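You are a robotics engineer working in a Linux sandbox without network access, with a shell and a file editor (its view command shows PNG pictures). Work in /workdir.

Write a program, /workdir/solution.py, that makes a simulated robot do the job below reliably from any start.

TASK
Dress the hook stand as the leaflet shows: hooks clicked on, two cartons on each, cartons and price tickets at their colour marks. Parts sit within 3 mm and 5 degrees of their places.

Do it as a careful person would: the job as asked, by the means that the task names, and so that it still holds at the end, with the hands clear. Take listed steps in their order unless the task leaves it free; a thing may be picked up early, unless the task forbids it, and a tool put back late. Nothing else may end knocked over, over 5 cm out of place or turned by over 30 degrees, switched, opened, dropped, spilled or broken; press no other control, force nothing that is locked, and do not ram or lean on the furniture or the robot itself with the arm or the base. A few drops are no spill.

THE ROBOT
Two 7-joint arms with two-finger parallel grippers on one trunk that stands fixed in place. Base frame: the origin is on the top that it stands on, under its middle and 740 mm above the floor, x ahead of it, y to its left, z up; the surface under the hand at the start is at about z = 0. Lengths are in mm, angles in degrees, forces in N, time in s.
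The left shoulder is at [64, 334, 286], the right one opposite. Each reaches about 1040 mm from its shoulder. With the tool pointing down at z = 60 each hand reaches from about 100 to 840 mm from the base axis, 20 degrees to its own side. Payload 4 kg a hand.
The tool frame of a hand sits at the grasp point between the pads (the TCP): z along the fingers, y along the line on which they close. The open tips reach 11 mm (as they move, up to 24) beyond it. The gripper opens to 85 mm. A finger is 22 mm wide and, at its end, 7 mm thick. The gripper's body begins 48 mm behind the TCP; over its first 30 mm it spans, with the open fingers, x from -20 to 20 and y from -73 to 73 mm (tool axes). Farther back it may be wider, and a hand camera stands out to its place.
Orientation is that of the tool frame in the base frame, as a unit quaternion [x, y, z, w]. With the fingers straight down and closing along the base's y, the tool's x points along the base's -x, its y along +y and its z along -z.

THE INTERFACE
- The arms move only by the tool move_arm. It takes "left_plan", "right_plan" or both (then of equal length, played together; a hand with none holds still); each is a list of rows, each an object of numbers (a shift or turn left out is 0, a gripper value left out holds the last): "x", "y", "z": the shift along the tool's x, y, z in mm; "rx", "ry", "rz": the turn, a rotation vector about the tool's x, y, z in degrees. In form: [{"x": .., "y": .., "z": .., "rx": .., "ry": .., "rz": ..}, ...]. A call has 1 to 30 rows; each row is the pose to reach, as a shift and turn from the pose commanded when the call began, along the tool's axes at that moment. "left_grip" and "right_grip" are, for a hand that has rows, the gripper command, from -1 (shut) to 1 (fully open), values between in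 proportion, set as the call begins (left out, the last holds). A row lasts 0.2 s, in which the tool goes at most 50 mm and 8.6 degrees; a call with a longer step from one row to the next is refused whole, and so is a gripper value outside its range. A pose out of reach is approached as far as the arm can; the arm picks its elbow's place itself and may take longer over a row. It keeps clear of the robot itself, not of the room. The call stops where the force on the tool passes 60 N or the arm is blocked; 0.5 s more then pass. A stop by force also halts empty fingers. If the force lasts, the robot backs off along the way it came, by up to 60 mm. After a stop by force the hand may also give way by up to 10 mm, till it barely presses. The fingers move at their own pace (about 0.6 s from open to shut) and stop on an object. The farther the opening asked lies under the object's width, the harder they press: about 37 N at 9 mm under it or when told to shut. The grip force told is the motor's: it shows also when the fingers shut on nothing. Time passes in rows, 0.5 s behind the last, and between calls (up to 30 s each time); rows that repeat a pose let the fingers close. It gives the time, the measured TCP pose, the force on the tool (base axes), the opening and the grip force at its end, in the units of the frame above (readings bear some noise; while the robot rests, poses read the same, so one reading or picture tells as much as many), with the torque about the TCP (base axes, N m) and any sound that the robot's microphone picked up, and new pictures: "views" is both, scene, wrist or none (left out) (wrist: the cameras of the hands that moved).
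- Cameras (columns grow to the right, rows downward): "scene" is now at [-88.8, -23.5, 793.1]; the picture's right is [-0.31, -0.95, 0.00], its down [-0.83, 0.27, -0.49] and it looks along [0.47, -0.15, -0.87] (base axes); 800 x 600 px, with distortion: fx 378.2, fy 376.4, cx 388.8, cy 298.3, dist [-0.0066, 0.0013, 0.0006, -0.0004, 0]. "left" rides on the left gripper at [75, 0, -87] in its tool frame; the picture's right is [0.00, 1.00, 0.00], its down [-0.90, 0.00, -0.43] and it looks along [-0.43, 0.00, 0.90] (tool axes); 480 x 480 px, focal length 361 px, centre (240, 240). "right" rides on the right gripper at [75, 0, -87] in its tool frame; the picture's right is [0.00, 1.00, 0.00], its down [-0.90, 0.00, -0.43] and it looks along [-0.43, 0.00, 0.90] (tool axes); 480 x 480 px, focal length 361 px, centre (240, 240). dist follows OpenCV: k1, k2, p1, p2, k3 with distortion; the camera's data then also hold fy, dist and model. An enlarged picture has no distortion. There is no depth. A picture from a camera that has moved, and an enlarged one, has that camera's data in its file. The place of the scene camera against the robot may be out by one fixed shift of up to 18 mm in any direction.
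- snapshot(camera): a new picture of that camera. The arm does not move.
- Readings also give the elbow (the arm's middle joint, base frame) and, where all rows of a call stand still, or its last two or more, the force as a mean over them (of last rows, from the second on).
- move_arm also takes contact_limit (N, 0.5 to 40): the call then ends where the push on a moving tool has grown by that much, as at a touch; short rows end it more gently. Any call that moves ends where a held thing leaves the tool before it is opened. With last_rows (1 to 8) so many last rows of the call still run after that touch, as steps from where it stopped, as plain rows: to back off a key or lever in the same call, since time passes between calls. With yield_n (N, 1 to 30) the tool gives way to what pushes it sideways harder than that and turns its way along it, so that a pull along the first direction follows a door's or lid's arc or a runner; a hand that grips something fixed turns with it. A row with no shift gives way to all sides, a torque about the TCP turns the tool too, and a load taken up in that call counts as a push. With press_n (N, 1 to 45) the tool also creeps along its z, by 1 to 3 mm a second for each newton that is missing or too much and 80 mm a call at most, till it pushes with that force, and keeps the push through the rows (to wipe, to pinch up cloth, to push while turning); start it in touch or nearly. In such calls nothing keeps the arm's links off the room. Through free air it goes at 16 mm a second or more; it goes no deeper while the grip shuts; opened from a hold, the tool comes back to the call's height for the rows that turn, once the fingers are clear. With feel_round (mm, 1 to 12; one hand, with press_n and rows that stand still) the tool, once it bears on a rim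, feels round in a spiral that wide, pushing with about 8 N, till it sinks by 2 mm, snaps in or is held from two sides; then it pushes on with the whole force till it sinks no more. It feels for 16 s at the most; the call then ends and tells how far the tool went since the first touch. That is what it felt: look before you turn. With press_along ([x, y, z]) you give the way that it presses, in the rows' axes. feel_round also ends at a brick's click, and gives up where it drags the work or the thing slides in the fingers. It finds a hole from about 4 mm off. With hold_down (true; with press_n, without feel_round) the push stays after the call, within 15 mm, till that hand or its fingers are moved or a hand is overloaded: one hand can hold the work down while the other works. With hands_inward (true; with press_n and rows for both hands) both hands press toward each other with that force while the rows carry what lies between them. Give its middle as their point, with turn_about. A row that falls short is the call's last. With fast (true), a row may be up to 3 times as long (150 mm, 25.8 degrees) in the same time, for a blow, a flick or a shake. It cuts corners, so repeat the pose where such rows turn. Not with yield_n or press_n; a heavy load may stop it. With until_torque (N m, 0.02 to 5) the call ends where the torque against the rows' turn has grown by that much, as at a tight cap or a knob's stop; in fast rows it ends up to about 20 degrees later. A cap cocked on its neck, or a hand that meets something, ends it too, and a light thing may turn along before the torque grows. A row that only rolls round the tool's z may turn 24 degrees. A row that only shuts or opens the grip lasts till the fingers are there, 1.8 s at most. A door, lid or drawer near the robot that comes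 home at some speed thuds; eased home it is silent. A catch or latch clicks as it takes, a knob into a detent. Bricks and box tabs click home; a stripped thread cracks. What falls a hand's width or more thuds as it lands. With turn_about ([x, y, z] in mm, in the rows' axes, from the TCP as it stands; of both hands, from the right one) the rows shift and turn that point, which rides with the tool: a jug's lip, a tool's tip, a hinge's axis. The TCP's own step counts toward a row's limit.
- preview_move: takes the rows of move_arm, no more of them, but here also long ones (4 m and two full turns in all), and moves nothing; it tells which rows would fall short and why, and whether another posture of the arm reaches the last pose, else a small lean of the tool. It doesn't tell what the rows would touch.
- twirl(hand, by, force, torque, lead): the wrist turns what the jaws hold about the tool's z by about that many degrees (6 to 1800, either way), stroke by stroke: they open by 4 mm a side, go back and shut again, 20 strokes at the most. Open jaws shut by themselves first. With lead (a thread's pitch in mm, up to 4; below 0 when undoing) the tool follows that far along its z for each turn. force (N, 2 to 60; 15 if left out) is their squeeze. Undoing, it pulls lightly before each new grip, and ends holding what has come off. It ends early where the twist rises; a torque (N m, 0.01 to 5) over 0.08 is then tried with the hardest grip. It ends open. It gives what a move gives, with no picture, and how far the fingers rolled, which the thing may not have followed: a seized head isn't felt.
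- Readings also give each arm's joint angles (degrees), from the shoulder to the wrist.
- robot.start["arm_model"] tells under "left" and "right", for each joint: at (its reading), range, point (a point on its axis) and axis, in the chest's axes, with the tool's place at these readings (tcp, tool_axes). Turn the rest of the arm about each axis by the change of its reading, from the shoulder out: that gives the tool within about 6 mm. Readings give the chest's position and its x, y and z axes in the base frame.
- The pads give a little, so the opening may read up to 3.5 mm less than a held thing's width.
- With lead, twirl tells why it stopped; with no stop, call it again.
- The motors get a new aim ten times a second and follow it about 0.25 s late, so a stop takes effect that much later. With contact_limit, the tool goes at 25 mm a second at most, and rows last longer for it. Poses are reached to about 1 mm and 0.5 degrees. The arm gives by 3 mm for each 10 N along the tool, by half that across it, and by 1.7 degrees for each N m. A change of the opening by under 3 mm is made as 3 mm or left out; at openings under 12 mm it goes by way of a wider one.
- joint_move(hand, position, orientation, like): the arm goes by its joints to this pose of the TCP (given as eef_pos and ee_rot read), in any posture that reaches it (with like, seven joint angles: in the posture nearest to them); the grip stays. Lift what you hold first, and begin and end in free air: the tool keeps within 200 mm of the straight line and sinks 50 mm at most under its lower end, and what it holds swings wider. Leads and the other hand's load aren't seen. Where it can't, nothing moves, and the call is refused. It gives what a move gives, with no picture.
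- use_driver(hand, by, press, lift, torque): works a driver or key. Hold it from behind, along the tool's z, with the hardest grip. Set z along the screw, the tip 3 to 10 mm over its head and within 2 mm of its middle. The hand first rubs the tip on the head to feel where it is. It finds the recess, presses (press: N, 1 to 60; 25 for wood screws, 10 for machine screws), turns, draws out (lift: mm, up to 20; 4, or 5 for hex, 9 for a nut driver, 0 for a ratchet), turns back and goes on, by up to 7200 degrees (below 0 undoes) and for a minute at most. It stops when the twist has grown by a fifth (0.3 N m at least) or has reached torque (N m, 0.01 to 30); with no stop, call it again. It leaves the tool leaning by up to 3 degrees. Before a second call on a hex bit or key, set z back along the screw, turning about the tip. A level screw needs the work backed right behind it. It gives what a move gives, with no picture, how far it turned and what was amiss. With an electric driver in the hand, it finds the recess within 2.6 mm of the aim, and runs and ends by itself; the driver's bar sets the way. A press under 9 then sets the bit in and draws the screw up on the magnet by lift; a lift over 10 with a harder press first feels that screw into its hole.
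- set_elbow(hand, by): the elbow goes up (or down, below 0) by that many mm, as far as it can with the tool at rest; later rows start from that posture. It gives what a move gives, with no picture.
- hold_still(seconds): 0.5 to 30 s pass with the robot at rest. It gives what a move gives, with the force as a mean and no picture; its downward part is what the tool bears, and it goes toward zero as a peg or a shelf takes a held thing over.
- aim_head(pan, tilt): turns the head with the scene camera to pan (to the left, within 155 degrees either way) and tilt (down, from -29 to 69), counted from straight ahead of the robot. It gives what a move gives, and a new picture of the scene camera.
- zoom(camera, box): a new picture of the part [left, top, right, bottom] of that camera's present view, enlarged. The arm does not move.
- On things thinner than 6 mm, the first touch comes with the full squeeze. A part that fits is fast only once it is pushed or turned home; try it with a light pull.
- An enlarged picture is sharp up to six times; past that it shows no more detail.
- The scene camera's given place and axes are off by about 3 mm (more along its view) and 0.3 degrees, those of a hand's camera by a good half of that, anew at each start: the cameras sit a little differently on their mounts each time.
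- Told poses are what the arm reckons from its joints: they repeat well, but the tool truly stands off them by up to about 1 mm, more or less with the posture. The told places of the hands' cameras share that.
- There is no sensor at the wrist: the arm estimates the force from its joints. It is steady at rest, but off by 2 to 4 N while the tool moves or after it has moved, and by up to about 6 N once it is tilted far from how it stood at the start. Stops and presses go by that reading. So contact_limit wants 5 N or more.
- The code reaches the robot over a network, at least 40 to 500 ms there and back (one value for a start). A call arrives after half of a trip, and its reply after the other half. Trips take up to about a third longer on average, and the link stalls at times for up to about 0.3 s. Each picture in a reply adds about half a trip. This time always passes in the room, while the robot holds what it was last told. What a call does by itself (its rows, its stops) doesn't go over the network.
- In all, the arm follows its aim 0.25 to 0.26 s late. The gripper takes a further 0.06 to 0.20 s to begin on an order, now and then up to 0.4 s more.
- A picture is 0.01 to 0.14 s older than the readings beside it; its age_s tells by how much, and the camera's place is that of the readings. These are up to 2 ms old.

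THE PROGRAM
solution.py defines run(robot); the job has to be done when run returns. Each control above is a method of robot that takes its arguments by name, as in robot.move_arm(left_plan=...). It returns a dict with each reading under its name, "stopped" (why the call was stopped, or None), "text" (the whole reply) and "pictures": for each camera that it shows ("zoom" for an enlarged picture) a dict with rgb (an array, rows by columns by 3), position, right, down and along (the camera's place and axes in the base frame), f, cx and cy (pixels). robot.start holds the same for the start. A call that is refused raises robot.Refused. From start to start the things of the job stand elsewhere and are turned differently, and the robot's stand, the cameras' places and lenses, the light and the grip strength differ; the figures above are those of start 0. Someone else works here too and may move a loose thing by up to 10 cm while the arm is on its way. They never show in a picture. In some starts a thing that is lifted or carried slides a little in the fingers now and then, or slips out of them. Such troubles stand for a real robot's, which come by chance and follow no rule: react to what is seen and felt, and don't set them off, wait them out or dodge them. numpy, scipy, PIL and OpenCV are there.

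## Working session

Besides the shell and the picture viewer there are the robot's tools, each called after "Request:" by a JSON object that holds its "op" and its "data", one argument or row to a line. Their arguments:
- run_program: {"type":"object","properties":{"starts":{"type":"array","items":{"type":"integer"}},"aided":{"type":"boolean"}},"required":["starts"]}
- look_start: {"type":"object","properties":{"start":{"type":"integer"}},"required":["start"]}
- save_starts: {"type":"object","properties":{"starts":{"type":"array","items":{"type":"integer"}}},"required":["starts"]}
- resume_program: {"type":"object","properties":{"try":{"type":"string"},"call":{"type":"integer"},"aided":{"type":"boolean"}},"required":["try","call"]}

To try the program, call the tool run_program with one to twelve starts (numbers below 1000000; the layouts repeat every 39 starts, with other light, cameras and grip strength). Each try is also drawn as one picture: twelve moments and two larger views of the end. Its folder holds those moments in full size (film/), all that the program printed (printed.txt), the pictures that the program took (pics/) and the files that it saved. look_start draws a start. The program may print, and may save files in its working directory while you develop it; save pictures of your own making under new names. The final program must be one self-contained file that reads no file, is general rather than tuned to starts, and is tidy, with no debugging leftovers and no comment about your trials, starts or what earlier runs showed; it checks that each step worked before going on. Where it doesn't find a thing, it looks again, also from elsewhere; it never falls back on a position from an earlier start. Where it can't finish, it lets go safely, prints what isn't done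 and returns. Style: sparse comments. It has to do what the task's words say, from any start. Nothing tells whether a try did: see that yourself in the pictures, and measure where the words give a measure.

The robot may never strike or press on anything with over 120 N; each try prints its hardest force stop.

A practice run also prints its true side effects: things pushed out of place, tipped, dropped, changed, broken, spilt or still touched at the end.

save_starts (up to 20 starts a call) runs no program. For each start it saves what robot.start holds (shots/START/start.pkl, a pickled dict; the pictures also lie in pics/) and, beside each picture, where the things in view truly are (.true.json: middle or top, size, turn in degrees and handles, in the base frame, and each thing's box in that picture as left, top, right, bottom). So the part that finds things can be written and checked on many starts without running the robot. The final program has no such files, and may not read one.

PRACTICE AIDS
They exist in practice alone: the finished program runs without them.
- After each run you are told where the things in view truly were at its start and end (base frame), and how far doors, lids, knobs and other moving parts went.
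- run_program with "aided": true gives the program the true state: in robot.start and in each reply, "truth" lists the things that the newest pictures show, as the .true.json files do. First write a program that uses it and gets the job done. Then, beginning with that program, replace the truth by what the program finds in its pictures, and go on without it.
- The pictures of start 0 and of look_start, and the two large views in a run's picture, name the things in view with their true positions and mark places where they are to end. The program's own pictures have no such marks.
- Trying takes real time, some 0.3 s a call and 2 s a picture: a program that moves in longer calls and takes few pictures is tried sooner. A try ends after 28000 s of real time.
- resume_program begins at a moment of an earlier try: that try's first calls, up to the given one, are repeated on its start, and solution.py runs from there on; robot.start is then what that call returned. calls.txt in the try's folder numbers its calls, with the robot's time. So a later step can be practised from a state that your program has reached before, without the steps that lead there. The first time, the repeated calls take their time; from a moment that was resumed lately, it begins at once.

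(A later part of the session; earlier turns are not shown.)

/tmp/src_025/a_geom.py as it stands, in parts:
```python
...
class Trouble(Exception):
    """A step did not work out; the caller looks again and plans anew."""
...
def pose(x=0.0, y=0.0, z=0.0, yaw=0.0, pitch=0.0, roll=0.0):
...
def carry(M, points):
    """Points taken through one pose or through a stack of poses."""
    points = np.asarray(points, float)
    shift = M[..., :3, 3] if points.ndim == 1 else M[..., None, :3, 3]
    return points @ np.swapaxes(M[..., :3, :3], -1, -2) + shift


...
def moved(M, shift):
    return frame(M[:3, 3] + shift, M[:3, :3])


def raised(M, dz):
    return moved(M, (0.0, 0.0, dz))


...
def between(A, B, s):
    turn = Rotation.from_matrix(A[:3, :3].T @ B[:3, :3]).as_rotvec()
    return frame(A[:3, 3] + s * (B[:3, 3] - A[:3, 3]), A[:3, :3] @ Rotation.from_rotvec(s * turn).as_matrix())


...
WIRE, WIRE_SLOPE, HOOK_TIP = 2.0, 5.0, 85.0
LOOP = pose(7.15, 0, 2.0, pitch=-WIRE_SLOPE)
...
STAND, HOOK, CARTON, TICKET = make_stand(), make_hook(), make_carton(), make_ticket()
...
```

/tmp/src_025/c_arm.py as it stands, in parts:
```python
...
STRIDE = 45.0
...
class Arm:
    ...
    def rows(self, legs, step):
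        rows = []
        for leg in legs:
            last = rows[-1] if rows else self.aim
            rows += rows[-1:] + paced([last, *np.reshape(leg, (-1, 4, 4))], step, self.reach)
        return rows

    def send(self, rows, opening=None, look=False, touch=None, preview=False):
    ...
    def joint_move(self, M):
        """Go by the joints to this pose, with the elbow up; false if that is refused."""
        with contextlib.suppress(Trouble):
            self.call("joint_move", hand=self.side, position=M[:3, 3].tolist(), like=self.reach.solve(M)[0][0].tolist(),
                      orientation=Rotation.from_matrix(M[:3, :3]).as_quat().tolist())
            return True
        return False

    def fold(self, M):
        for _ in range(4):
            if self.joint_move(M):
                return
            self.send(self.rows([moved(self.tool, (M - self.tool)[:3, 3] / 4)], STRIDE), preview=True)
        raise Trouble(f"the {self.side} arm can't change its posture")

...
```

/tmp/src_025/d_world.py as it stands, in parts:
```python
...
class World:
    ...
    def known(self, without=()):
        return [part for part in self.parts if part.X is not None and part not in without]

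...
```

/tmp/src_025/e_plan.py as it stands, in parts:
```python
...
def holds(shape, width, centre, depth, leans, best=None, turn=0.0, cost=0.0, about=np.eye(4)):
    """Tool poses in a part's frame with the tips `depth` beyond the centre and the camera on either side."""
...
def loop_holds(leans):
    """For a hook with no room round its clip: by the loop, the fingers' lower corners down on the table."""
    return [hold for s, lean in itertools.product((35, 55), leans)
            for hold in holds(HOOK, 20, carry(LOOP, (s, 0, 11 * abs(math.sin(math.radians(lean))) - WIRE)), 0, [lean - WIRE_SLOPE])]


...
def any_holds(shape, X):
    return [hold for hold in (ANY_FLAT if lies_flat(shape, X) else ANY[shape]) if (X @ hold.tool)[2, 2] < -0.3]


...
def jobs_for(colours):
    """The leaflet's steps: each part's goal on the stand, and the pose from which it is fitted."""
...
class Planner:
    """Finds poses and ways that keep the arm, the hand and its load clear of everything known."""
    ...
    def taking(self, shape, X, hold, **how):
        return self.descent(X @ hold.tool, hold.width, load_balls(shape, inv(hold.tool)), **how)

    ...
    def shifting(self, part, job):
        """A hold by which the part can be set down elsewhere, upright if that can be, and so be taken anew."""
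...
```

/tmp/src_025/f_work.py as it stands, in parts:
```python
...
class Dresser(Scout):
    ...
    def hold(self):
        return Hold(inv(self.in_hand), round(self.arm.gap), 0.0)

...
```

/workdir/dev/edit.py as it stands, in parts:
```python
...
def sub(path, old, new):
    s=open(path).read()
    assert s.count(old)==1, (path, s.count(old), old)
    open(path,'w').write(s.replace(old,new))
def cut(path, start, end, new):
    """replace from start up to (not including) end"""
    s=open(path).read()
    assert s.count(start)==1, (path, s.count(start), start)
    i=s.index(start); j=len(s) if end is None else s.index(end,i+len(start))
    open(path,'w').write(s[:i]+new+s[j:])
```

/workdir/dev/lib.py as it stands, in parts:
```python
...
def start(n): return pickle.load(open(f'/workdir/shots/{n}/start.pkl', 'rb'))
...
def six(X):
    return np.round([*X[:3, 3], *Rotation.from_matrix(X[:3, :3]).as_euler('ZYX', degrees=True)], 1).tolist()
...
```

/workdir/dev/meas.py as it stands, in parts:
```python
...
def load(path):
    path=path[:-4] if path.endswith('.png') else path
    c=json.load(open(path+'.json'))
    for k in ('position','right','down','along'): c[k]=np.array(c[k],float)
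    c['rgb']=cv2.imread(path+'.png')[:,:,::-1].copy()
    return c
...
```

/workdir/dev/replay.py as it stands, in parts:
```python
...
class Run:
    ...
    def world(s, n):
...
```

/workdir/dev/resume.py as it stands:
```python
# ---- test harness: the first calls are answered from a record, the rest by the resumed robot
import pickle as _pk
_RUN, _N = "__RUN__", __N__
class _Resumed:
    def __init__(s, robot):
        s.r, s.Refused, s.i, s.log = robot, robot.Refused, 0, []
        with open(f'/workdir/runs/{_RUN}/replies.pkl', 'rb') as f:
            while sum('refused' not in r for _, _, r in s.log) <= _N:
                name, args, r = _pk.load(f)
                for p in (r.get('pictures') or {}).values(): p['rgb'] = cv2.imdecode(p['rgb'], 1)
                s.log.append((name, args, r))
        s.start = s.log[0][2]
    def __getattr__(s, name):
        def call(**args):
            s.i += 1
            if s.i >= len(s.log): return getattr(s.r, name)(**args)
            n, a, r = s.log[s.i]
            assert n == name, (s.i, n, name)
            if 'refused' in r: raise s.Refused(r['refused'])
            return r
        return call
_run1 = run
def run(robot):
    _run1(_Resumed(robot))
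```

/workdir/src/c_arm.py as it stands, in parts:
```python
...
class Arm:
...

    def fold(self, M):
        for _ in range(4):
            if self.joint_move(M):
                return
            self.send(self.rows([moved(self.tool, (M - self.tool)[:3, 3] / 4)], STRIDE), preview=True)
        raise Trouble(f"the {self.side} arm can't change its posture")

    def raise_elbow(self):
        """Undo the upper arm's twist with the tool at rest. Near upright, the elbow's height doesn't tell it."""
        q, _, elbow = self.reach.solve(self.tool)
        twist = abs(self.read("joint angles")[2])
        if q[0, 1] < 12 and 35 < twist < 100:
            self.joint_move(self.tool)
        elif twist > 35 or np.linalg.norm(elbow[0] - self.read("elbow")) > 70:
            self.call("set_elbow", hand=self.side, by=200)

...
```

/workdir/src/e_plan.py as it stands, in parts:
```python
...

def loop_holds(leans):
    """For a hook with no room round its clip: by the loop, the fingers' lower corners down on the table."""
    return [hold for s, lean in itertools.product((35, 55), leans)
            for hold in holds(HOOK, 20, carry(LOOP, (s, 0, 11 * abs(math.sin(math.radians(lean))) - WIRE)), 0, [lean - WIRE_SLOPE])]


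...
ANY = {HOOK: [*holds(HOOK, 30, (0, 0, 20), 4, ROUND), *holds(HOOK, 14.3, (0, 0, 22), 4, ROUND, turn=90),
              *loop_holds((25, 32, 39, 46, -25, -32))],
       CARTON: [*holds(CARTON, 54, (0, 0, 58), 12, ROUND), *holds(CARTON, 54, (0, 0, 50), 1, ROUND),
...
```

```bash
cd /workdir && cat src/d_world.py
```

```text
# ---------------------------------------------------------------- what stands where

CELL, BARE_SHARE = 20.0, 0.2
GRID = np.stack(np.meshgrid(np.arange(-700, 900, CELL), np.arange(-1300, 1300, CELL), [0.0], indexing="ij"), -1)[:, :, 0]
CELLS = GRID.reshape(-1, 3)
RESTING, TIPPED = (5, 5, 0.7, 0.5, 0.5, 8), (5, 5, 0.7, 0.5, 12, 8)
LEANING, STUDIED = (6, 6, 5, 8, 8, 8), (1.5, 1.5, 0.7, 1, 1, 2)
HEAD_POLE = [box((-50, 50), (-48, 48), (0, 90)), box((-110, 82), (-30, 30), (80, 120)),
             box((-110, 22), (-25, 25), (115, 850))]


Hint = namedtuple("Hint", "paint view spot size")


class Part:
    """X is its pose if known; `on_stand` the same against the stand that bears it; `job` is set once it sits right."""

    def __init__(self, shape, paint):
        self.shape, self.paint = shape, paint
        self.X = self.on_stand = self.job = self.last_seen = None
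        self.range, self.spread = math.inf, RESTING
        self.unsearched, self.unstudied = np.ones((2, len(CELLS)))

    def forget(self):
        self.last_seen = self.last_seen if self.X is None else self.middle
        self.X = self.on_stand = self.job = None
        self.unsearched, self.unstudied = np.ones((2, len(CELLS)))

    def odds(self, pockets):
        """How likely the part is at each cell, before any search."""
        spots = [(self.last_seen, 100, 80)] * (self.last_seen is not None)
        spots += [(P[:3, 3], 15, 40) for P in pockets if self.shape is TICKET]
        return 1 + sum(weight * np.exp(-np.linalg.norm((CELLS - spot)[:, :2], axis=1) / spread) for spot, weight, spread in spots)

    @property
    def middle(self):
        return carry(self.X, self.shape.middle)


def pocket(shape, X):
    """The rack's pocket, none or one, in which a part stands."""
    racked = shape is TICKET and X[2, 2] > 0.9 and -4 < X[2, 3] - RACK_FLOOR < 2.5
    return [level(X @ pose(z=4.5), 0.0)] if racked else []


def rack(pockets):
    return [b for P in pockets for b in POCKET.at(P)]


def askew(shape, X):
    """How freely an upright part may have moved; a racked ticket can tip in its pocket."""
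    return RESTING if shape.is_level(X) else TIPPED


def lies_flat(shape, X):
    return shape is TICKET and X[2, 0] > 0.8


def find_stand(view, spots, blocks=NOTHING):
    """The stand, in any turn, with its middle near one of these spots."""
    hits = []
    for spot in spots:
        poses = [pose(*spot, 0, yaw) @ pose(-STAND.middle[0]) for yaw in range(0, 360, 15)]
        hits += match(STAND, "stand", view, poses, 70, count=2)
    hits = sorted(hits, key=lambda hit: -hit[0])[:8]
    fits = [fit(STAND, "stand", X, [view], (30, 30, 6, 0.3, 0.3, 12), 20, blocks=blocks) for _, X in hits]
    return max(fits, key=merit, default=Fit(None, 0.0, 0, 0.0))


class World:
    def __init__(self, stand, own_base, other_base):
        self.stand = stand
        self.parts = [Part(HOOK, "metal") for _ in STATIONS]
        self.parts += [Part(shape, colour) for shape in (CARTON, CARTON, TICKET) for colour in COLOURS]
        self.own_base = [box((-48, 48), (-48, 48), (0, 345), pose(*own_base[:2]))]
        self.robot = HEAD_POLE + [box((-48, 48), (-48, 48), (0, 170), pose(*other_base[:2])),
                                  box((-130, 55), (-95, 95), (170, 800), pose(*other_base[:2]))]
        self.bare, self.votes = None, np.zeros((2, len(CELLS)))
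        self.top, self.room, self.strangers, self.pockets, self.colours = None, [], [], [], ()
        self.hints = []

    def known(self, without=()):
        return [part for part in self.parts if part.X is not None and part not in without]

    def things(self, without=()):
        return [b for part in self.known(without) for b in part.shape.solid.at(part.X)] + rack(self.pockets)

    def obstacles(self, without=()):
        fixed = self.robot + self.own_base + self.room + self.strangers
        return Boxes(STAND.solid.at(self.stand) + self.things(without) + fixed)

    def screens(self, without=()):
        """What may stand between a camera and a part."""
        seen = [b for part in self.known(without) for b in part.shape.drawn.at(part.X)]
        return seen + rack(self.pockets) + STAND.solid.at(self.stand) + HEAD_POLE + self.own_base

    def alike(self, part):
        """What else has this part's paint."""
        boxes = [b for other in self.known([part]) if other.paint == part.paint for b in other.shape.drawn.at(other.X)]
        return Boxes(boxes + [mark for mark, colour in zip(Boxes(MARKS).at(self.stand), self.colours) if colour == part.paint])

    def set_stand(self, S):
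        self.stand = S
        for part in self.parts:
            if part.on_stand is not None:
                part.X = S @ part.on_stand

    def marks(self, views, S):
        """For each station, how much of each colour its mark shows, summed over the points in view; and their number."""
        shown, count = np.zeros((len(STATIONS), len(COLOURS))), np.zeros(len(STATIONS))
        blocks = Boxes(self.things() + STAND.solid.at(S))
        for view, (i, (F, half)) in itertools.product(views, enumerate(MARKS)):
            points = carry(S @ F, [(x * half[0], y * half[1], 1) for x in (-0.5, 0.5) for y in np.linspace(-0.85, 0.85, 7)])
            uv = view.project(points[view.shows(points, blocks)])[0]
            if len(uv):
                shown[i] += [sample(view.paint(colour), uv).sum() for colour in COLOURS]
                count[i] += len(uv)
        return shown, count

    def depth_on_top(self, points):
        """How far inside the top's outline the points lie."""
        low, high = self.top
        return np.minimum(points[..., :2] - low, high - points[..., :2]).min(-1)

    def chart(self, view):
        """Note where this view shows bare table; from that, the top's outline and what else stands on it."""
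        uv, depth = view.project(CELLS)
        paint = cv2.blur(view.paint("table") * ramp(view.light, -0.9, -0.6), (7, 7))
        known = STAND.solid.at(self.stand) + self.things()
        seen = view.shows(CELLS, Boxes(known)) & (depth < 1100)
        self.votes += [seen & (sample(paint, uv) > 0.93), seen]
        self.bare = np.uint8(self.votes[0] > BARE_SHARE * self.votes[1]).reshape(GRID.shape[:2])
        _, labels, stats, _ = cv2.connectedComponentsWithStats(
            cv2.morphologyEx(self.bare, cv2.MORPH_OPEN, np.ones((3, 3))), connectivity=4)
        top = np.isin(labels, 1 + np.flatnonzero(stats[1:, cv2.CC_STAT_AREA] > 60))
        rows, columns = np.flatnonzero(top.sum(1) > 14), np.flatnonzero(top.sum(0) > 5)
        if not len(rows) or not len(columns):
            return
        low, high = GRID[rows[0], columns[0], :2] - CELL / 2, GRID[rows[-1], columns[-1], :2] + CELL / 2
        self.top = low, high
        far, tall = 3000, (-100, 2000)
        self.room = [box((-far, low[0]), (-far, far), tall), box((-far, far), (-far, low[1] - 170), tall),
                     box((-far, far), (high[1] + 170, far), tall)]
        unseen = (self.depth_on_top(GRID) > 0) & (self.bare == 0)
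        explained = Boxes(known + self.robot + self.own_base)
        unseen &= ~explained.crossed(ZENITH, CELLS, 1.0, 25.0).reshape(unseen.shape)
        unseen = cv2.morphologyEx(np.uint8(unseen), cv2.MORPH_OPEN, np.ones((5, 5)))
        unseen = cv2.morphologyEx(unseen, cv2.MORPH_CLOSE, np.ones((7, 7)))
        self.strangers = []
        for x, row in zip(GRID[:, 0, 0], unseen):
            ends = GRID[0, :, 1][np.flatnonzero(np.diff(row, prepend=0))].reshape(-1, 2) - CELL / 2
            self.strangers += [box((x - CELL / 2, x + CELL / 2), ys, (0, 280)) for ys in ends]

    def in_sight(self, view, spots=CELLS + (0, 0, 20)):
        """The spots at which this view would show a part well."""
        near = np.linalg.norm(spots - view.eye, axis=1) < 570
        near[near] = view.shows(spots[near], Boxes(self.screens()), 40)
        return near

    def open_ground(self):
        taken = Boxes(self.robot + self.own_base + self.strangers).crossed(ZENITH, CELLS)
        return (self.depth_on_top(CELLS) > 0) * np.where(taken, 0.2, 1.0)

    def likely(self, parts):
        """How much each cell is worth searching for these parts."""
        return sum(part.odds(self.pockets) * part.unsearched for part in parts) * self.open_ground()

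    def lead(self, parts):
        """The likeliest patch that may be one of these parts, if it is worth more than a search."""
        ground = self.open_ground()
        odds = {paint: ground * sum(part.odds(self.pockets) * part.unstudied for part in parts if part.paint == paint)
                for paint in {part.paint for part in parts}}

        def worth(hint):
            near = odds[hint.paint][np.linalg.norm((CELLS - hint.spot)[:, :2], axis=1) < 35]
            return near.mean() * hint.size ** 2 * (0.3 if hint.paint == "metal" else 1.0) if len(near) else 0.0

        best = max((hint for hint in self.hints if hint.paint in odds), key=worth, default=None)
        return best if best and worth(best) > 0.02 * self.likely(parts).max() else None

    def measure(self, part, X, views, reach=6.0, spread=None):
        X = raised(X, RACK_FLOOR - X[2, 3]) if pocket(part.shape, X) and spread != LEANING else X
        blocks = Boxes(self.screens([part]) + rack(pocket(part.shape, X)))
        return fit(part.shape, part.paint, X, views, spread or part.spread, reach, blocks=blocks, alike=self.alike(part))

    def measure_stand(self, view, reach):
        blocks = Boxes(self.things() + HEAD_POLE + self.own_base)
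        return fit(STAND, "stand", self.stand, [view], (reach, reach, 0.7, 0.15, 0.15, reach / 4), reach, blocks=blocks)

    def note_pockets(self, view):
        """The rack's pockets are kept in mind when their tickets have gone, for as long as the rack is there."""
        filled = [P for part in self.known() for P in pocket(part.shape, part.X)]
        self.pockets = filled + [P for P in self.pockets if all(apart(P, Q)[0] > 18 for Q in filled)
                                 and share_round(view, "table", P[:3, 3], (8, 16)) < 0.7]

    def check(self, view, skip=()):
        """Measure anew the loose parts in this view, and forget those that have gone."""
        for part in self.known(skip):
            distance = np.linalg.norm(part.middle - view.eye)
            if part.on_stand is not None or distance > 600 or not view.shows(part.middle[None], border=0)[0]:
                continue
            result = self.measure(part, part.X, [view], 3.0)
            if not is_sound(result, part.shape):
                result = max(result, self.measure(part, part.X, [view], 7.0), key=merit)
            gone = result.fill < (0.15 if part.shape is HOOK else -0.4) or distance < 330 and result.support < 0.4
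            if is_sound(result, part.shape):
                if distance < min(part.range + 30, 350) or part.shape.differs(part.X, result.X) > 7:
                    part.X, part.range = result.X, distance
            elif gone and result.seen > 25 and shows_face(view, part.shape, part.X):
                note("  lost", part.paint, six(part.X), np.round(result[1:], 2))
                part.forget()

    def search(self, views, skip=()):
        """Look in the last view for the parts whose places aren't known. One that hasn't been seen before
        stands upright, and must agree with all the views; any other patch is noted, to be studied."""
        view = views[-1]
        for paint in (*COLOURS, "metal"):
            self.hints = [hint for hint in self.hints if hint.paint != paint or not self.in_sight(view, hint.spot[None])[0]]
            for spot, size in self.blobs(view, paint) if self.missing(paint, skip) else ():
                hidden = self.explained(view, paint)
                if sample(hidden, spot[None])[0] > 0.5:
                    continue
                kinds = {part.shape: part for part in self.missing(paint, skip) if part.last_seen is None}.values()
                found = [(result, part) for part in kinds for result in self.identify(views, part, spot, hidden)]
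                if found:
                    result, part = max(found, key=lambda pair: merit(pair[0]))
                    self.enter(part, result.X, view, askew(part.shape, result.X))
                    note("  found", len(part.shape.points), paint, six(part.X), np.round(result[1:], 2))
                else:
                    self.hints.append(Hint(paint, view, view.ground(spot, 20.0), size))
        self.note_pockets(view)
        passed = np.where(self.in_sight(view), 0.25, 1.0)
        for part in self.parts:
            part.unsearched *= passed

    def missing(self, paint, skip=()):
        return [part for part in self.parts if part.paint == paint and part.X is None and part not in skip]

    def enter(self, part, X, view, spread):
        part.X, part.range, part.spread = X, np.linalg.norm(carry(X, part.shape.middle) - view.eye), spread
        if part.shape is CARTON and X[2, 2] > 0.9 and X[2, 3] > 50 and self.on_plate(X[:3, 3]):
            part.on_stand = inv(self.stand) @ X
        self.hints = [hint for hint in self.hints if hint.paint != part.paint
                      or not Boxes(part.shape.solid.at(X)).crossed(hint.view.eye, hint.spot[None], 2.0, 8.0)[0]]

    def explained(self, view, paint):
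        """The pixels where known things, or things too bulky for a part, may show this paint."""
        stand = STAND.solid.at(self.stand)
        boxes = [b for part in self.known() if paint in ("metal", part.paint) for b in part.shape.solid.at(part.X)]
        rows, columns = np.mgrid[2:view.size[1]:4, 2:view.size[0]:4]
        other = np.max([view.paint(name) for name in ("table", "wood", *COLOURS)], axis=0) < 0.5
        other = np.uint8(other & (view.mask(view.outline(stand), grow=3) + view.fingers == 0))[rows, columns]
        scale = view.focal[0] / np.linalg.norm(view.ground(view.centre) - view.eye) / 4
        other = cv2.morphologyEx(cv2.morphologyEx(other, cv2.MORPH_OPEN, disc(1)), cv2.MORPH_CLOSE, disc(math.ceil(14 * scale)))
        bulk = cv2.dilate(cv2.morphologyEx(other, cv2.MORPH_OPEN, disc(math.ceil(30 * scale))), disc(1))
        if paint in HUES:
            known = view.mask(view.outline(boxes + Boxes(MARKS).at(self.stand)), grow=3)
        else:
            known = view.mask(view.outline(boxes + stand[1:]), grow=2) | view.fingers
            ground = view.ground(np.stack([columns.ravel(), rows.ravel()], 1))
            bulk |= ((self.depth_on_top(ground) < 12) | Boxes(self.robot + self.own_base).crossed(view.eye, ground)).reshape(rows.shape)
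        return np.float32(known | cv2.resize(bulk, tuple(view.size), interpolation=cv2.INTER_NEAREST))

    def shown(self, view, paint):
        """The pixels that show this paint with nothing known to account for it."""
        if paint in HUES:
            return cv2.morphologyEx(view.paint(paint), cv2.MORPH_CLOSE, disc(4)) * (1 - self.explained(view, paint))
        plate = view.mask(view.outline(STAND.solid.at(self.stand)[:1]), grow=2)
        marks = view.mask(view.outline(Boxes(MARKS).at(self.stand)), grow=3)
        painted = sum(view.paint(colour) for colour in COLOURS).clip(0, 1)
        dark = np.median(view.light[plate > 0]) if plate.any() else 0.0
        silver = view.paint("metal") * np.where(plate, ramp(view.light - dark, 0.35, 0.55), 1.0)
        fine = view.fine * (1 - view.mask(view.outline(rack(self.pockets)), grow=3))
        return np.float32(np.maximum(fine, silver) * (1 - cv2.dilate(painted, disc(4)) * (1 - marks)) * (1 - self.explained(view, paint)))

    def blobs(self, view, paint):
        """Patches that could be a part of this paint: their middles and sizes (up to 1), the plainest first."""
        shown = self.shown(view, paint)
        if paint == "metal":
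            scale = view.focal[0] / view.eye[2]
            density = cv2.GaussianBlur(shown, (0, 0), 17 * scale)
            peaks = (density == cv2.dilate(density, np.ones((int(50 * scale),) * 2))) & (density > 0.06)
            middles, sizes = np.argwhere(peaks)[:, ::-1] + 0.5, np.minimum(density[peaks] / 0.3, 1)
            spots = view.ground(middles, 12.0)
        else:
            _, _, stats, middles = cv2.connectedComponentsWithStats(np.uint8(shown > 0.5))
            middles = middles[1:] + 0.5
            spots = view.ground(middles, 25.0)
            area = stats[1:, cv2.CC_STAT_AREA] * (view.project(spots)[1] / view.focal[0]) ** 2
            sizes = np.minimum(area / 900, 1) * (area > 100) * (area < 16000)
        distance = np.linalg.norm(spots - view.eye, axis=1)
        worth = sizes * (distance < 650) * (self.depth_on_top(spots) > -30) / distance ** 2
        worth *= np.where(view.shows(spots, border=30), 1, 0.1)
        ranked = (i for i in np.argsort(-worth) if worth[i] > 0)
        return [(middles[i], sizes[i]) for i in ranked
                if self.on_plate(spots[i], 60) or share_round(view, "table", spots[i], (50, 65)) > 0.2][:8]

    def on_plate(self, points, margin=0.0):
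        return np.all(np.abs(carry(inv(self.stand), points)[..., :2] - (50, 0)) < np.array([85, 190]) + margin, axis=-1)

    def can_be(self, shape, X):
        """No part is sunk into the table or the plate."""
        return Boxes([TABLE, STAND.solid.at(self.stand)[0]]).clearance(carry(X, shape.hull), 0.0) > -(4 if shape is HOOK else 2.5)

    def identify(self, views, part, spot, hidden):
        """Upright poses in which the part may be the patch at this spot of the last view."""
        view, shape = views[-1], part.shape
        rest = pose(z=RACK_FLOOR) if shape is TICKET else shape.rests[0]
        x, y, z = view.ground(spot, carry(rest, shape.middle)[2])
        if shape is TICKET and share_round(view, "wood", (x, y, z), (12, 24, 34)) < 0.1:
            return
        poses = [pose(x, y, 0, yaw) @ rest for yaw in range(0, 360 // len(shape.twins), 6 if shape is HOOK else 12)]
        for score, X in match(shape, part.paint, view, poses, 38, hidden, 4):
            if score < 0.35:
                continue
            X = self.measure(part, X, [view], 3.0 if shape is HOOK else 6.0, RESTING).X
            near = [v for v in views if np.linalg.norm(v.eye - X[:3, 3]) < 620]
            if any(v.shows(carry(X, shape.hull)).mean() > 0.85 for v in near):
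                result = self.measure(part, X, near, 4.0, RESTING)
                if shape is TICKET and result.support < 0.85:
                    other = self.measure(part, X, near, 6.0, TIPPED)
                    result = other if merit(other) > merit(result) + 0.08 else result
                if is_sound(result, shape) and (shape is not TICKET or shows_rack(view, result.X[:3, 3])):
                    yield result

    def carve(self, views, paint, spot):
        """A cloud of cubes round a spot, each with the views' votes for and against this paint;
        its corner, and the middle and size (in cubes) of its thickest lump."""
        cubes, pro, con, screens = CUBES + (*spot[:2], 0), 0.0, 0.0, Boxes(self.screens())
        for view in views:
            shown = cv2.dilate(self.shown(view, paint), disc(1))
            unclear = np.max([shown, self.explained(view, paint), view.fingers, view.body(paint) * (paint in HUES)], axis=0)
            uv, depth = view.project(cubes)
            pro = pro + sample(shown, uv)
            con = con + sample(np.float32(1 - unclear), uv) * (depth < sample(view.depths(screens), uv) + 8)
        cloud = (pro - 1.5 * con) / np.maximum(pro + con, max(2, 0.6 * len(views)))
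        cloud[self.on_plate(cubes) & (cubes[..., 2] < PLATE - 1)] = -1
        solid = np.float32(cloud > 0.55)
        nearness = np.exp(-(np.linalg.norm(cubes - spot, axis=-1) / 90) ** 2)
        peak = cubes[np.unravel_index((ndimage.gaussian_filter(solid, 5) * nearness).argmax(), solid.shape)]
        lump = cubes[(solid > 0) & (np.linalg.norm(cubes - peak, axis=-1) < 75)]
        return cloud, cubes[0, 0, 0], lump.mean(0) if len(lump) else spot, len(lump)

    def make_out(self, views, paint, cloud, corner, centre):
        """Enter the missing part that this lump is, however it lies."""
        found = []
        for part in {part.shape: part for part in sorted(self.missing(paint), key=lambda p: p.last_seen is not None)}.values():
            for score, X in nestle(part.shape, cloud, corner, centre):
                if score > 0.2:
                    result = self.measure(part, X, views, 5.0, LEANING)
                    result = self.measure(part, result.X, views, 3.0, LEANING)
                    note("  try", len(part.shape.points), round(score, 2), six(X), six(result.X), np.round(result[1:], 2))
                    good = is_sound(result, part.shape) or len(views) > 3 and is_likely(result, part.shape)
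                    if good and self.can_be(part.shape, result.X):
                        found.append((merit(result) + 0.3 * score + 0.3 * (part.shape is CARTON), result.X, part))
        if found:
            _, X, part = max(found, key=lambda item: item[0])
            X = max((X @ twin for twin in part.shape.twins), key=lambda Y: Y[2, 0])
            if part.shape is TICKET:
                screens = Boxes(self.screens())
                X = right_way_up(max(views, key=lambda v: face_on(v, X) * v.shows(carry(X, TICKET.inner), screens).mean() ** 2), X)
            self.enter(part, X, views[-1], STUDIED)
            note("  made out", len(part.shape.points), paint, six(part.X))
        return bool(found)


def face_on(view, X):
    return abs(unit(carry(inv(X), view.eye) - TICKET.middle)[0])


def shows_face(view, shape, X):
    """A ticket can't be measured edge on."""
    return shape is not TICKET or face_on(view, X) > 0.25


def parallax(views, point):
    rays = unit(np.array([view.eye for view in views]) - point)
    return math.degrees(math.acos(min((rays @ rays.T).min(), 1.0)))


def share_round(view, paint, spot, radii):
    """The share of a paint on these rings round a spot."""
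    rings = np.array([pose(*spot[:2], 4, yaw) @ (r, 0, 0, 1) for r in radii for yaw in range(0, 360, 12)])[:, :3]
    rings = rings[view.shows(rings)]
    return sample(view.paint(paint), view.project(rings)[0]).mean() if len(rings) else 0.0


def shows_rack(view, spot):
    return share_round(view, "wood", spot, (10, 16, 22)) > max(0.1, 2 * share_round(view, "table", spot, (10, 16, 22)))


def is_sound(result, shape):
    """Whether a fit is good enough to tell a new find."""
    if shape is HOOK:
        return result.support + result.fill > 1.25 and result.fill > 0.5 and result.seen > 90
    return result.support > 0.62 and merit(result) > 0.92 and result.seen > 40


def is_likely(result, shape):
    """Whether a fit is good enough to confirm a part where it is expected."""
    return result.support > 0.5 and result.fill > (0.45 if shape is HOOK else 0.2)
```

```bash
cd /workdir && cat dev/replay.py dev/edit.py dev/build.sh dev/buildr.sh /tmp/sh.py; head -30 runs/025_start4/trace.txt | cut -c1-400
```

```text
"""Replays a run's replies through the run's own solution.py; keeps, for each picture, the view and the world as it stood after it."""
import sys, pickle, copy, os, re
sys.path.insert(0, '/workdir/dev')
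import lib
from lib import *
def snapshots(run):
    cache = f'/tmp/snap_{run}.pkl'; stop = int(os.environ.get('UPTO', 10 ** 6))
    if not os.path.exists(cache):
        src = open(f'/workdir/runs/{run}/solution.py').read().split('# ---- development only')[0]
        G = dict(note=lambda *a: None, six=six, __name__='old'); exec(src, G)
        R = Fake(run); out = {}; D = []
        kinds = {G['HOOK']: 'hook', G['CARTON']: 'carton', G['TICKET']: 'ticket'}
        class Tap:
            start, Refused = R.start, R.Refused
            def __getattr__(s, name):
                def call(**a):
                    keep()
                    if R.i > stop: raise KeyboardInterrupt
                    return getattr(R, name)(**a)
                return call
        def keep():
            if not D or not hasattr(D[0], 'world'): return
            d = D[0]; v = d.arm.view; r = R.log[min(R.i, len(R.log) - 1)][2]
            if v is None or d.arm.side not in (r.get('pictures') or {}): return
            out[R.i] = dict(side=d.arm.side, camera=v.camera, balance=v.balance, hand=v.hand, tool=v.camera @ inv(d.arm.mount), gap=d.arm.gap, stand=d.world.stand, in_hand=d.in_hand,
                world={k: copy.deepcopy(getattr(d.world, k)) for k in ('bare', 'top', 'room', 'strangers', 'colours', 'pockets') if hasattr(d.world, k)}, shoulder=d.arm.reach.shoulder, mount=d.arm.mount,
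                parts=[(kinds[p.shape], p.paint, p.X, p is d.load, p.on_stand) for p in d.world.parts])
        init = G['Scout'].__init__
        def hook(s, robot): D.append(s); init(s, robot)
        G['Scout'].__init__ = hook
        G['print'] = lambda *a: None; G['Dresser'].stand_clear = lambda s: None
        try: G['run'](Tap())
        except BaseException as e: print('replay ended:', repr(e)[:100]); keep()
        pickle.dump(out, open(cache, 'wb'))
    return pickle.load(open(cache, 'rb'))
SH = dict(hook=HOOK, carton=CARTON, ticket=TICKET)
class Run:
    def __init__(s, run):
        s.snap, s.log = snapshots(run), replies(run)
    def view(s, n):
        d = s.snap[max(m for m in s.snap if m <= n)]; n = max(m for m in s.snap if m <= n); v = View(s.log[n][2]['pictures'][d['side']], d['camera'], d['balance'], Arm.fingers_at(d['tool'], d['gap'])); v.d = d
        return v
    def world(s, n):
        d = s.snap[max(m for m in s.snap if m <= n)]; b = np.array([60., -330 if d['side'] == 'right' else 330, 286]); W = World(d['stand'], b, b * (1, -1, 1)); W.load = None
        W.top = (d['stand'][:2, 3] + (-490, -700), d['stand'][:2, 3] + (250, 700))
        if 'world' in d:
            W = World(d['stand'], d['shoulder'], d['shoulder'] * (1, -1, 1)); W.load = None
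            for k, x in d['world'].items(): setattr(W, k, x)
        W.reach = Reach(s.log[0][2]['arm_model'][d['side']], np.array(s.log[0][2]['chest position']))
        for p, (k, c, X, held, on) in zip(W.parts, d['parts']):
            p.X, p.on_stand = X, on
            if held: W.load = p
        return W
    def show(s, n, k=1.25):
        n = max(m for m in s.snap if m <= n)
        v, W = s.view(n), s.world(n); im = draw(v, [], k)
        for p in W.known():
            im = np.where((d := draw(v, [(p.shape, p.X, (255, 0, 255) if p is W.load else (255, 255, 0))], k, blocks=Boxes(W.screens([p])))) != draw(v, [], k), d, im)
        im = np.where((d := draw(v, [(STAND, W.stand, (0, 255, 0))], k, blocks=Boxes(W.things()))) != draw(v, [], k), d, im)
        im = im[::-1, ::-1].copy(); cv2.putText(im, str(n), (5, 20), 0, .7, (255, 255, 255), 2)
        return im
if __name__ == '__main__':
    r = Run(sys.argv[1]); ns = [int(a) for a in sys.argv[2:]]; k = 1.25 if len(ns) < 7 else .94
    grid([r.show(n, k) for n in ns], 3 if len(ns) < 7 else 4)
A,B,C,D,E,F=['/workdir/src/'+n+'.py' for n in ('a_geom','b_sight','c_arm','d_world','e_plan','f_work')]
def sub(path, old, new):
    s=open(path).read()
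    assert s.count(old)==1, (path, s.count(old), old)
    open(path,'w').write(s.replace(old,new))
def cut(path, start, end, new):
    """replace from start up to (not including) end"""
    s=open(path).read()
    assert s.count(start)==1, (path, s.count(start), start)
    i=s.index(start); j=len(s) if end is None else s.index(end,i+len(start))
    open(path,'w').write(s[:i]+new+s[j:])
#!/bin/bash
# build.sh [extra file]: development build with tracing
cd /workdir
python3 - "$@" <<'PY'
import glob,sys
parts=[open(f).read() for f in sorted(glob.glob('src/*.py'))+sys.argv[1:]]
open('solution.py','w').write('\n\n'.join(parts)+open('dev/trace.py').read())
PY
python3 -m py_compile solution.py
#!/bin/bash
# buildr.sh RUN N [extra.py]: development build that goes on from call N of RUN
cd /workdir; dev/build.sh $3; sed -e "s/__RUN__/$1/; s/__N__/$2/" dev/resume.py >> solution.py; python3 -m py_compile solution.py
import sys,time; sys.path.insert(0,'/workdir/dev')
from replay import *
import warnings; warnings.simplefilter('ignore')
r=Run('023_start19')
W=r.world(315); S=W.stand
job=[j for j in jobs_for(W.colours) if j.name=='back red carton'][0]
p=min([p for p in W.known() if p.shape is CARTON],key=lambda p:apart(p.X,S@job.goal)[0])
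p.X=pose(255,-99.9,11,179.9,-90,0); p.on_stand=None
P=Planner(W.reach,W,(p,))
X=p.X; shape=CARTON
t=time.time()
takes=[(P.taking(shape,X,h),h) for h in any_holds(shape,X)]
print(time.time()-t)
takes=sorted((k for k in takes if k[0].ease>1),key=lambda take: 3 * (X @ take[1].tool)[2, 2] - take[0].ease)
spots=P.free_spots(p.middle); print(spots[:,:2].tolist())
rest=shape.rests[0]
for d,h in [k for k in takes if (rest@k[1].tool)[2,2]<-0.6][:10]:
    t=time.time()
    print(round(d.ease,1),six(h.tool),h.width,round(lowest(rest@h.tool,hand_balls(h.width)),1))
    places=[pose(*cell, yaw + heading(S)) @ rest for cell, yaw in itertools.product(spots, (0, 25, -25, 180, 155, -155, 50, -50, 90, -90, 130, -130))]
    room=[Y for Y in places if P.taking(shape, raised(Y, 8), h, extras=(14,)).ease > 5]
    print('   ',len(room),[ (lambda pl: pl and round(pl.worth))(P.direct(p,Y,job)) for Y in room[:4]],round(time.time()-t,1))
print([round(P.fitting(job,h),1) for h in FITTING[CARTON]])
[  0    0.0] REFUSED joint_move it found no way there; nothing moved
[  1    0.0]   preview left hand would fall short: row 4, 5 (row 4: joint 6 at its end (1 is at the shoulder); short by 14.0 mm and 0.0 degrees; no clear posture reaches the last pose from here; it does with the tool turned by [0.0, -15.0, 0.0] degrees about the base axes)
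```

```bash
cd /workdir && ls runs; cat runs/025_start4/calls.txt | head; cat runs/025_start4/printed.txt | head; python3 - <<'E'
import pickle,glob,numpy as np
np.set_printoptions(precision=0,suppress=True,linewidth=200)
for n in range(26):
    s=pickle.load(open(f'/workdir/shots/{n}/start.pkl','rb'))
    print(n,np.array(s['left_eef_pos']),np.array(s['left_joint angles']),np.array(s['right_eef_pos']),np.array(s['right_joint angles']),np.array(s['chest position']))
E
```

```text
002_start1
003_start0
005_start0
006_start0
007_start0
008_start0
009_start0
010_start0
011_start0
011_start12
011_start13
011_start19
011_start20
011_start4
012_start0
013_start0
013_start1
013_start2
013_start3
014_start0
014_start1
015_start0
015_start1
015_start2
015_start3
015_start4
015_start5
016_start2
016_start4
016_start5
016_start6
016_start7
016_start8
017_start10
017_start11
017_start12
017_start13
017_start14
017_start15
017_start6
017_start9
018_start0
018_start1
018_start7
018_start8
019_start0
019_start11
019_start13
019_start7
020_start16
020_start2
020_start3
020_start4
021_start16
022_start16
022_start2
023_start17
023_start18
023_start19
023_start20
023_start21
023_start22
024_start21
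025_start11
025_start13
025_start19
025_start23
025_start24
025_start25
025_start3
025_start4
1 4.0 s preview_move
Stopped: left hand would fall short: row 4, 5 (row 4: joint 6 at its end (1 is at the shoulder); short by 14.0 mm and 0.0 degrees; no clear posture reaches the last pose from here; it does with the tool turned by [0.0, -15.0, 0.0] degrees about the base axes).
Not done: all of it.
calls 1 clock 0 cpu 4
0 [458. -44. 369.] [ 46.  34.   7.  48.  -4.  98. 139.] [ 210. -781.  265.] [ -58.   25.   20.   83.   -9.   73. -100.] [  0.  -0. 286.]
1 [458. -41. 369.] [ 37.  34. -14.  48.   8.  98. 133.] [ 351. -532.  354.] [ -16.    6.   22.   92.   -2.   83. -142.] [ -0.  -0. 286.]
2 [542. -34. 296.] [ 38.  44.   3.  44.  -2.  93. 144.] [ 384. -497.  316.] [  -1.    8.   31.   97.   -4.   76. -147.] [ -0.   0. 286.]
3 [458. -41. 369.] [ 48.  33.  13.  49.  -7.  98. 141.] [ 404. -498.  318.] [   8.   12.   43.   94.   -8.   78. -144.] [  0.   0. 286.]
4 [460. -23. 369.] [ 44.  32.   6.  52.  -3.  96. 140.] [ 408. -632.  274.] [ -35.   22.   10.   85.   -4.   73. -135.] [ -0.   0. 286.]
5 [457. -50. 362.] [ 34.  36. -24.  48.  14.  98. 128.] [ 365. -510.  337.] [  -3.    6.   32.   95.   -3.   80. -145.] [  0.   0. 286.]
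6 [457. -53. 369.] [ 45.  35.   3.  46.  -2.  99. 137.] [ 457. -576.  307.] [  -9.   24.   35.   80.  -14.   81. -136.] [  0.  -0. 286.]
7 [542. -35. 291.] [ 34.  44.  -9.  44.   6.  92. 140.] [ 439. -618.  298.] [ -20.   24.   27.   79.  -11.   79. -133.] [  0.   0. 286.]
8 [452. -86. 321.] [ 42.  38. -10.  50.   6.  92. 130.] [ 460. -596.  292.] [ -15.   26.   30.   79.  -13.   79. -135.] [  0.   0. 286.]
9 [459. -28. 365.] [ 45.  32.   7.  52.  -4.  96. 141.] [ 376. -502.  337.] [  -1.    7.   32.   94.   -4.   80. -147.] [  0.   0. 286.]
10 [458. -44. 369.] [ 37.  35. -14.  48.   8.  98. 132.] [ 429. -637.  263.] [ -33.   25.   11.   82.   -5.   73. -136.] [  0.  -0. 286.]
11 [454. -70. 369.] [ 47.  37.   4.  43.  -2. 100. 136.] [ 364. -521.  368.] [  -6.    6.   30.   89.   -3.   85. -144.] [  0.  -0. 286.]
12 [460.  -6. 369.] [ 39.  30.  -1.  55.   1.  95. 140.] [ 387. -494.  367.] [   2.    7.   33.   89.   -4.   85. -148.] [  0.   0. 286.]
13 [453. -80. 353.] [ 49.  37.   7.  45.  -4.  98. 136.] [ 378. -390.  312.] [107. -44.  67. 104.  40.  95. 138.] [  0.  -0. 286.]
14 [453. -81. 369.] [ 47.  38.   2.  40.  -1. 101. 134.] [ 391. -476.  292.] [   6.    9.   35.  101.   -6.   72. -149.] [ -0.   0. 286.]
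15 [455. -69. 369.] [ 47.  37.   4.  43.  -2. 100. 136.] [ 365. -460.  355.] [  -2.    2.   22.   95.   -1.   82. -155.] [  0.   0. 286.]
16 [456. -58. 369.] [ 47.  35.   7.  46.  -4.  99. 138.] [ 432. -442.  292.] [  20.   15.   48.   97.  -11.   74. -150.] [ -0.   0. 286.]
17 [460.  -5. 369.] [ 34.  30. -12.  55.   6.  95. 136.] [ 172. -661.  320.] [ -42.    6.   33.   98.   -3.   76. -104.] [  0.  -0. 286.]
18 [543.   9. 285.] [ 27.  40. -16.  54.  10.  87. 140.] [ 439. -448.  366.] [  28.   16.   62.   84.  -14.   88. -147.] [  0.  -0. 286.]
19 [ 62. 677. 351.] [-83.   5.   8.  94.  -1.  82. -89.] [451.  90. 310.] [ 47.  38.   0.  52.  -0.  90. 133.] [  0.   0. 286.]
20 [542. -45. 286.] [ 34.  45. -10.  43.   7.  92. 139.] [ 402. -590.  359.] [ -18.   17.   28.   79.   -8.   87. -135.] [  0.  -0. 286.]
21 [459. -25. 370.] [ 36.  32. -13.  51.   7.  97. 134.] [ 363. -511.  354.] [  -4.    6.   31.   93.   -3.   83. -145.] [ -0.   0. 286.]
22 [459. -28. 369.] [ 41.  32.  -1.  51.   1.  97. 138.] [ 435. -524.  335.] [   0.   17.   38.   84.  -10.   82. -142.] [  0.   0. 286.]
23 [459. -25. 369.] [ 36.  32. -13.  51.   7.  97. 134.] [ 408. -513.  312.] [  -1.   13.   34.   93.   -7.   77. -144.] [ -0.  -0. 286.]
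24 [460.  -3. 370.] [ 34.  30. -12.  55.   6.  95. 136.] [ 411. -630.  308.] [ -30.   22.   16.   80.   -6.   79. -134.] [  0.  -0. 286.]
25 [459. -27. 369.] [ 48.  32.  13.  52.  -7.  97. 143.] [ 355. -517.  348.] [  -8.    5.   27.   94.   -2.   81. -144.] [ -0.  -0. 286.]
```

```bash
cd /workdir && for d in runs/02[0-5]*; do echo $d $(grep -m1 -i "joint_move" $d/calls.txt | cut -c1-200); done; cat dev/trace.py
```

```text
runs/020_start16 1 13.4 s joint_move
runs/020_start2 1 14.8 s joint_move
runs/020_start3 1 13.8 s joint_move
runs/020_start4 2 14.3 s joint_move
runs/021_start16 1 8.6 s joint_move
runs/022_start16 1 14.8 s joint_move
runs/022_start2 1 16.3 s joint_move
runs/023_start17 1 13.9 s joint_move
runs/023_start18 1 14.4 s joint_move
runs/023_start19 1 13.8 s joint_move
runs/023_start20 1 14.8 s joint_move
runs/023_start21 1 13.9 s joint_move
runs/023_start22 1 12.7 s joint_move
runs/024_start21 1 13.9 s joint_move
runs/025_start11 1 12.0 s joint_move
runs/025_start13 1 12.2 s joint_move
runs/025_start19 1 13.0 s joint_move
runs/025_start23 1 11.8 s joint_move
runs/025_start24 1 11.5 s joint_move
runs/025_start25 1 11.6 s joint_move
runs/025_start3 1 12.9 s joint_move
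runs/025_start4


# ---- development only: record and trace
import pickle as _pickle, time as _time, traceback as _tb
_run = run
class _Tap:
    def __init__(s, robot):
        s.r, s.Refused, s.start, s.log, s.n = robot, robot.Refused, robot.start, [], 0
        s.keep('start', {}, robot.start)
    def keep(s, name, args, reply):
        r = dict(reply)
        if r.get('pictures'):
            r['pictures'] = {k: dict(p, rgb=cv2.imencode('.png', np.ascontiguousarray(p['rgb']))[1]) for k, p in r['pictures'].items()}
        with open('replies.pkl', 'ab') as f: _pickle.dump((name, args, r), f)
    def __getattr__(s, name):
        def call(**args):
            try:
                reply = getattr(s.r, name)(**args)
            except s.Refused as e:
                s.keep(name, args, {'refused': str(e)}); note('REFUSED', name, str(e)[:200]); raise
            s.n += 1; _T['n'] = s.n; _T['clock'] = reply.get('clock', _T['clock'])
            s.keep(name, args, reply)
            h = [l for l in reply.get('text', '').split('\n') if l.startswith('heard')]
            if reply.get('stopped') or h: note('  !', (reply.get('stopped') or '')[:150], h)
            return reply
        return call
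_T = dict(n=0, clock=0)
def note(*a):
    with open('trace.txt', 'a') as f: print(f"[{_T['n']:3d} {_T['clock']:6.1f}]", *a, file=f)
import warnings as _w; _w.simplefilter('ignore'); np.set_printoptions(suppress=True, linewidth=200)
def six(X):
    return np.round([*X[:3, 3], *Rotation.from_matrix(X[:3, :3]).as_euler('ZYX', degrees=True)], 1).tolist()
def run(robot):
    t = _time.process_time()
    try:
        _run(_Tap(robot))
    except Exception:
        note(_tb.format_exc()); print(_tb.format_exc())
    print('calls', _T['n'], 'clock', _T['clock'], 'cpu', round(_time.process_time() - t))
```

```bash
cd /workdir && python3 - <<'E'
import sys; sys.path.insert(0,'dev')
from edit import *
cut(C,'    def fold(self, M):','    def raise_elbow','''    def fold(self, M):
        """Go by the joints to this pose; where that is refused, set out from elsewhere."""
        for stop in (self.reach.home, between(self.tool, M, 0.5), raised(self.reach.home, 100), between(self.reach.home, M, 0.5)):
            if self.joint_move(M):
                return
            if not self.joint_move(stop):
                with contextlib.suppress(OutOfReach):
                    self.send(self.rows([moved(self.tool, (self.reach.home - self.tool)[:3, 3] / 3)], STRIDE), preview=True)
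        if not self.joint_move(M):
            raise Trouble(f"the {self.side} arm can't change its posture")

''')
cut(E,'def loop_holds(leans):','ROUND = ','''def loop_holds(s):
    """For a hook with no room round its clip: by the loop, as it lies on the table, faces up or stands on edge."""
    found = holds(HOOK, 20, carry(LOOP, (s, 0, 0)), 5, np.arange(120, 241, 10))
    for lean in (25, 32, 39, 46, -25, -32):
        found += holds(HOOK, 20, carry(LOOP, (s, 0, 11 * abs(math.sin(math.radians(lean))) - WIRE)), 0, [lean - WIRE_SLOPE])
    for roll in (90, -90):
        found += holds(HOOK, 2 * WIRE, (0, 0, 0), 4, np.arange(-45, 46, 15), about=LOOP @ pose(s, roll=roll))
    return found


''')
sub(E,"*loop_holds((25, 32, 39, 46, -25, -32))]","*loop_holds(35), *loop_holds(55)]")
E
cat dev/lib.py | head -40
cat > /tmp/h11.py <<'E'
import sys,time; sys.path.insert(0,'/workdir/dev')
from replay import *
import warnings; warnings.simplefilter('ignore')
r=Run('025_start11'); W=r.world(167)
job=jobs_for(W.colours)[0]
for p in W.known():
    if p.shape is HOOK: print(six(p.X), p.on_stand is not None)
p=[p for p in W.parts if p.shape is HOOK and (p.X is None or p.X[2,2]<0)][0]
p.X=pose(235,-410,28.5,-26,13,180)
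P=Planner(W.reach,W,(p,))
t=time.time()
for h in any_holds(HOOK,p.X):
    d=P.taking(HOOK,p.X,h)
    if d.ease>0: print(six(h.tool),h.width,round(d.ease,1))
pl=P.shifting(p,job); print(pl and (pl.worth,six(pl.hold.tool),six(pl.spot)),time.time()-t)
E
python3 /tmp/h11.py
```

```text
"""Loads the program's parts into one namespace, and saved pictures / truth."""
import glob, json, pickle, sys, os
import numpy as np, cv2
def source():
    return '\n\n'.join(open(f).read() for f in sorted(glob.glob('/workdir/src/*.py')))
for _f in sorted(glob.glob('/workdir/src/*.py')):
    exec(compile(open(_f).read(), _f, 'exec'), globals())
def picture(path):
    path = path[:-4] if path.endswith('.png') else path
    c = json.load(open(path + '.json'))
    for k in ('position', 'right', 'down', 'along'): c[k] = np.array(c[k], float)
    c['rgb'] = cv2.imread(path + '.png')[:, :, ::-1].copy()
    return c
def start(n): return pickle.load(open(f'/workdir/shots/{n}/start.pkl', 'rb'))
NAMES = {'plaster': 'red', 'floss': 'green', 'bud': 'blue', 'hair tie': 'yellow'}
def truth_pose(t):
    c = t['centre']
    if 'hook' in t['name'] and 'stand' not in t['name']:
        return 'hook', 'metal', pose(c[0], c[1], 0.6, t['yaw'] - 90) @ pose(-40, 0, 0, pitch=5)
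    for k in ('carton', 'ticket'):
        if t['name'].endswith(k):
            return k, NAMES[t['name'][:-len(k) - 1]], pose(c[0], c[1], t['foot_top_z'][0], t['yaw'] - 90)
    if 'hook stand' in t['name']:
        return 'stand', 'dark', pose(c[0], c[1], 0, t['yaw'] - 90) @ pose(-50)
    return t['name'], None, pose(*c, t['yaw'])
def truth(n):
    seen = {}
    for f in glob.glob(f'/workdir/shots/{n}/pics/*.true.json'):
        for t in json.load(open(f))['things']: seen[(t['name'], tuple(t['centre']))] = t
    return [truth_pose(t) for t in seen.values()]
def draw(view, items, k=2, rot=False, blocks=None):
    """items: (shape, X, bgr)"""
    im = cv2.resize(np.clip(view.rgb[:, :, ::-1], 0, 255).astype(np.uint8), None, fx=k, fy=k, interpolation=cv2.INTER_CUBIC)
    for shape, X, col in items:
        e = view.edges(shape, X, 'metal', 1, blocks or NOTHING)
        if e is None: continue
        for (u, v), o in zip(view.project(e[0])[0] * k, e[5]):
            cv2.circle(im, (int((u - .5) * 16), int((v - .5) * 16)), 14 if o else 8, col, -1, cv2.LINE_AA, 4)
    return im[::-1, ::-1].copy() if rot else im
def classes(view):
[205.7, -156.5, 150.8, -0.1, 0.0, 0.0] True
[205.5, -242.5, 150.8, -0.1, 0.0, 0.0] True
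[205.4, -328.5, 150.8, -0.1, 0.0, 0.0] True
[51.7, 0.0, -11.7, -0.0, -30.0, 0.0] 20 5.7
[48.6, 0.0, -13.1, -0.0, -20.0, 0.0] 20 6.8
[45.4, 0.0, -14.0, -0.0, -10.0, 0.0] 20 8.0
[42.0, 0.0, -14.3, -0.0, 0.0, 0.0] 20 8.0
[68.6, 0.0, -11.4, -0.0, -20.0, 0.0] 20 0.6
[65.3, 0.0, -12.3, -0.0, -10.0, 0.0] 20 1.8
[61.9, 0.0, -12.5, -0.0, 0.0, 0.0] 20 3.1
(-18.0, [42.0, 0.0, -14.3, -0.0, 0.0, 0.0], [150.0, -740.0, 28.0, -0.1, 0.0, 180.0]) 1.7683181762695312
```

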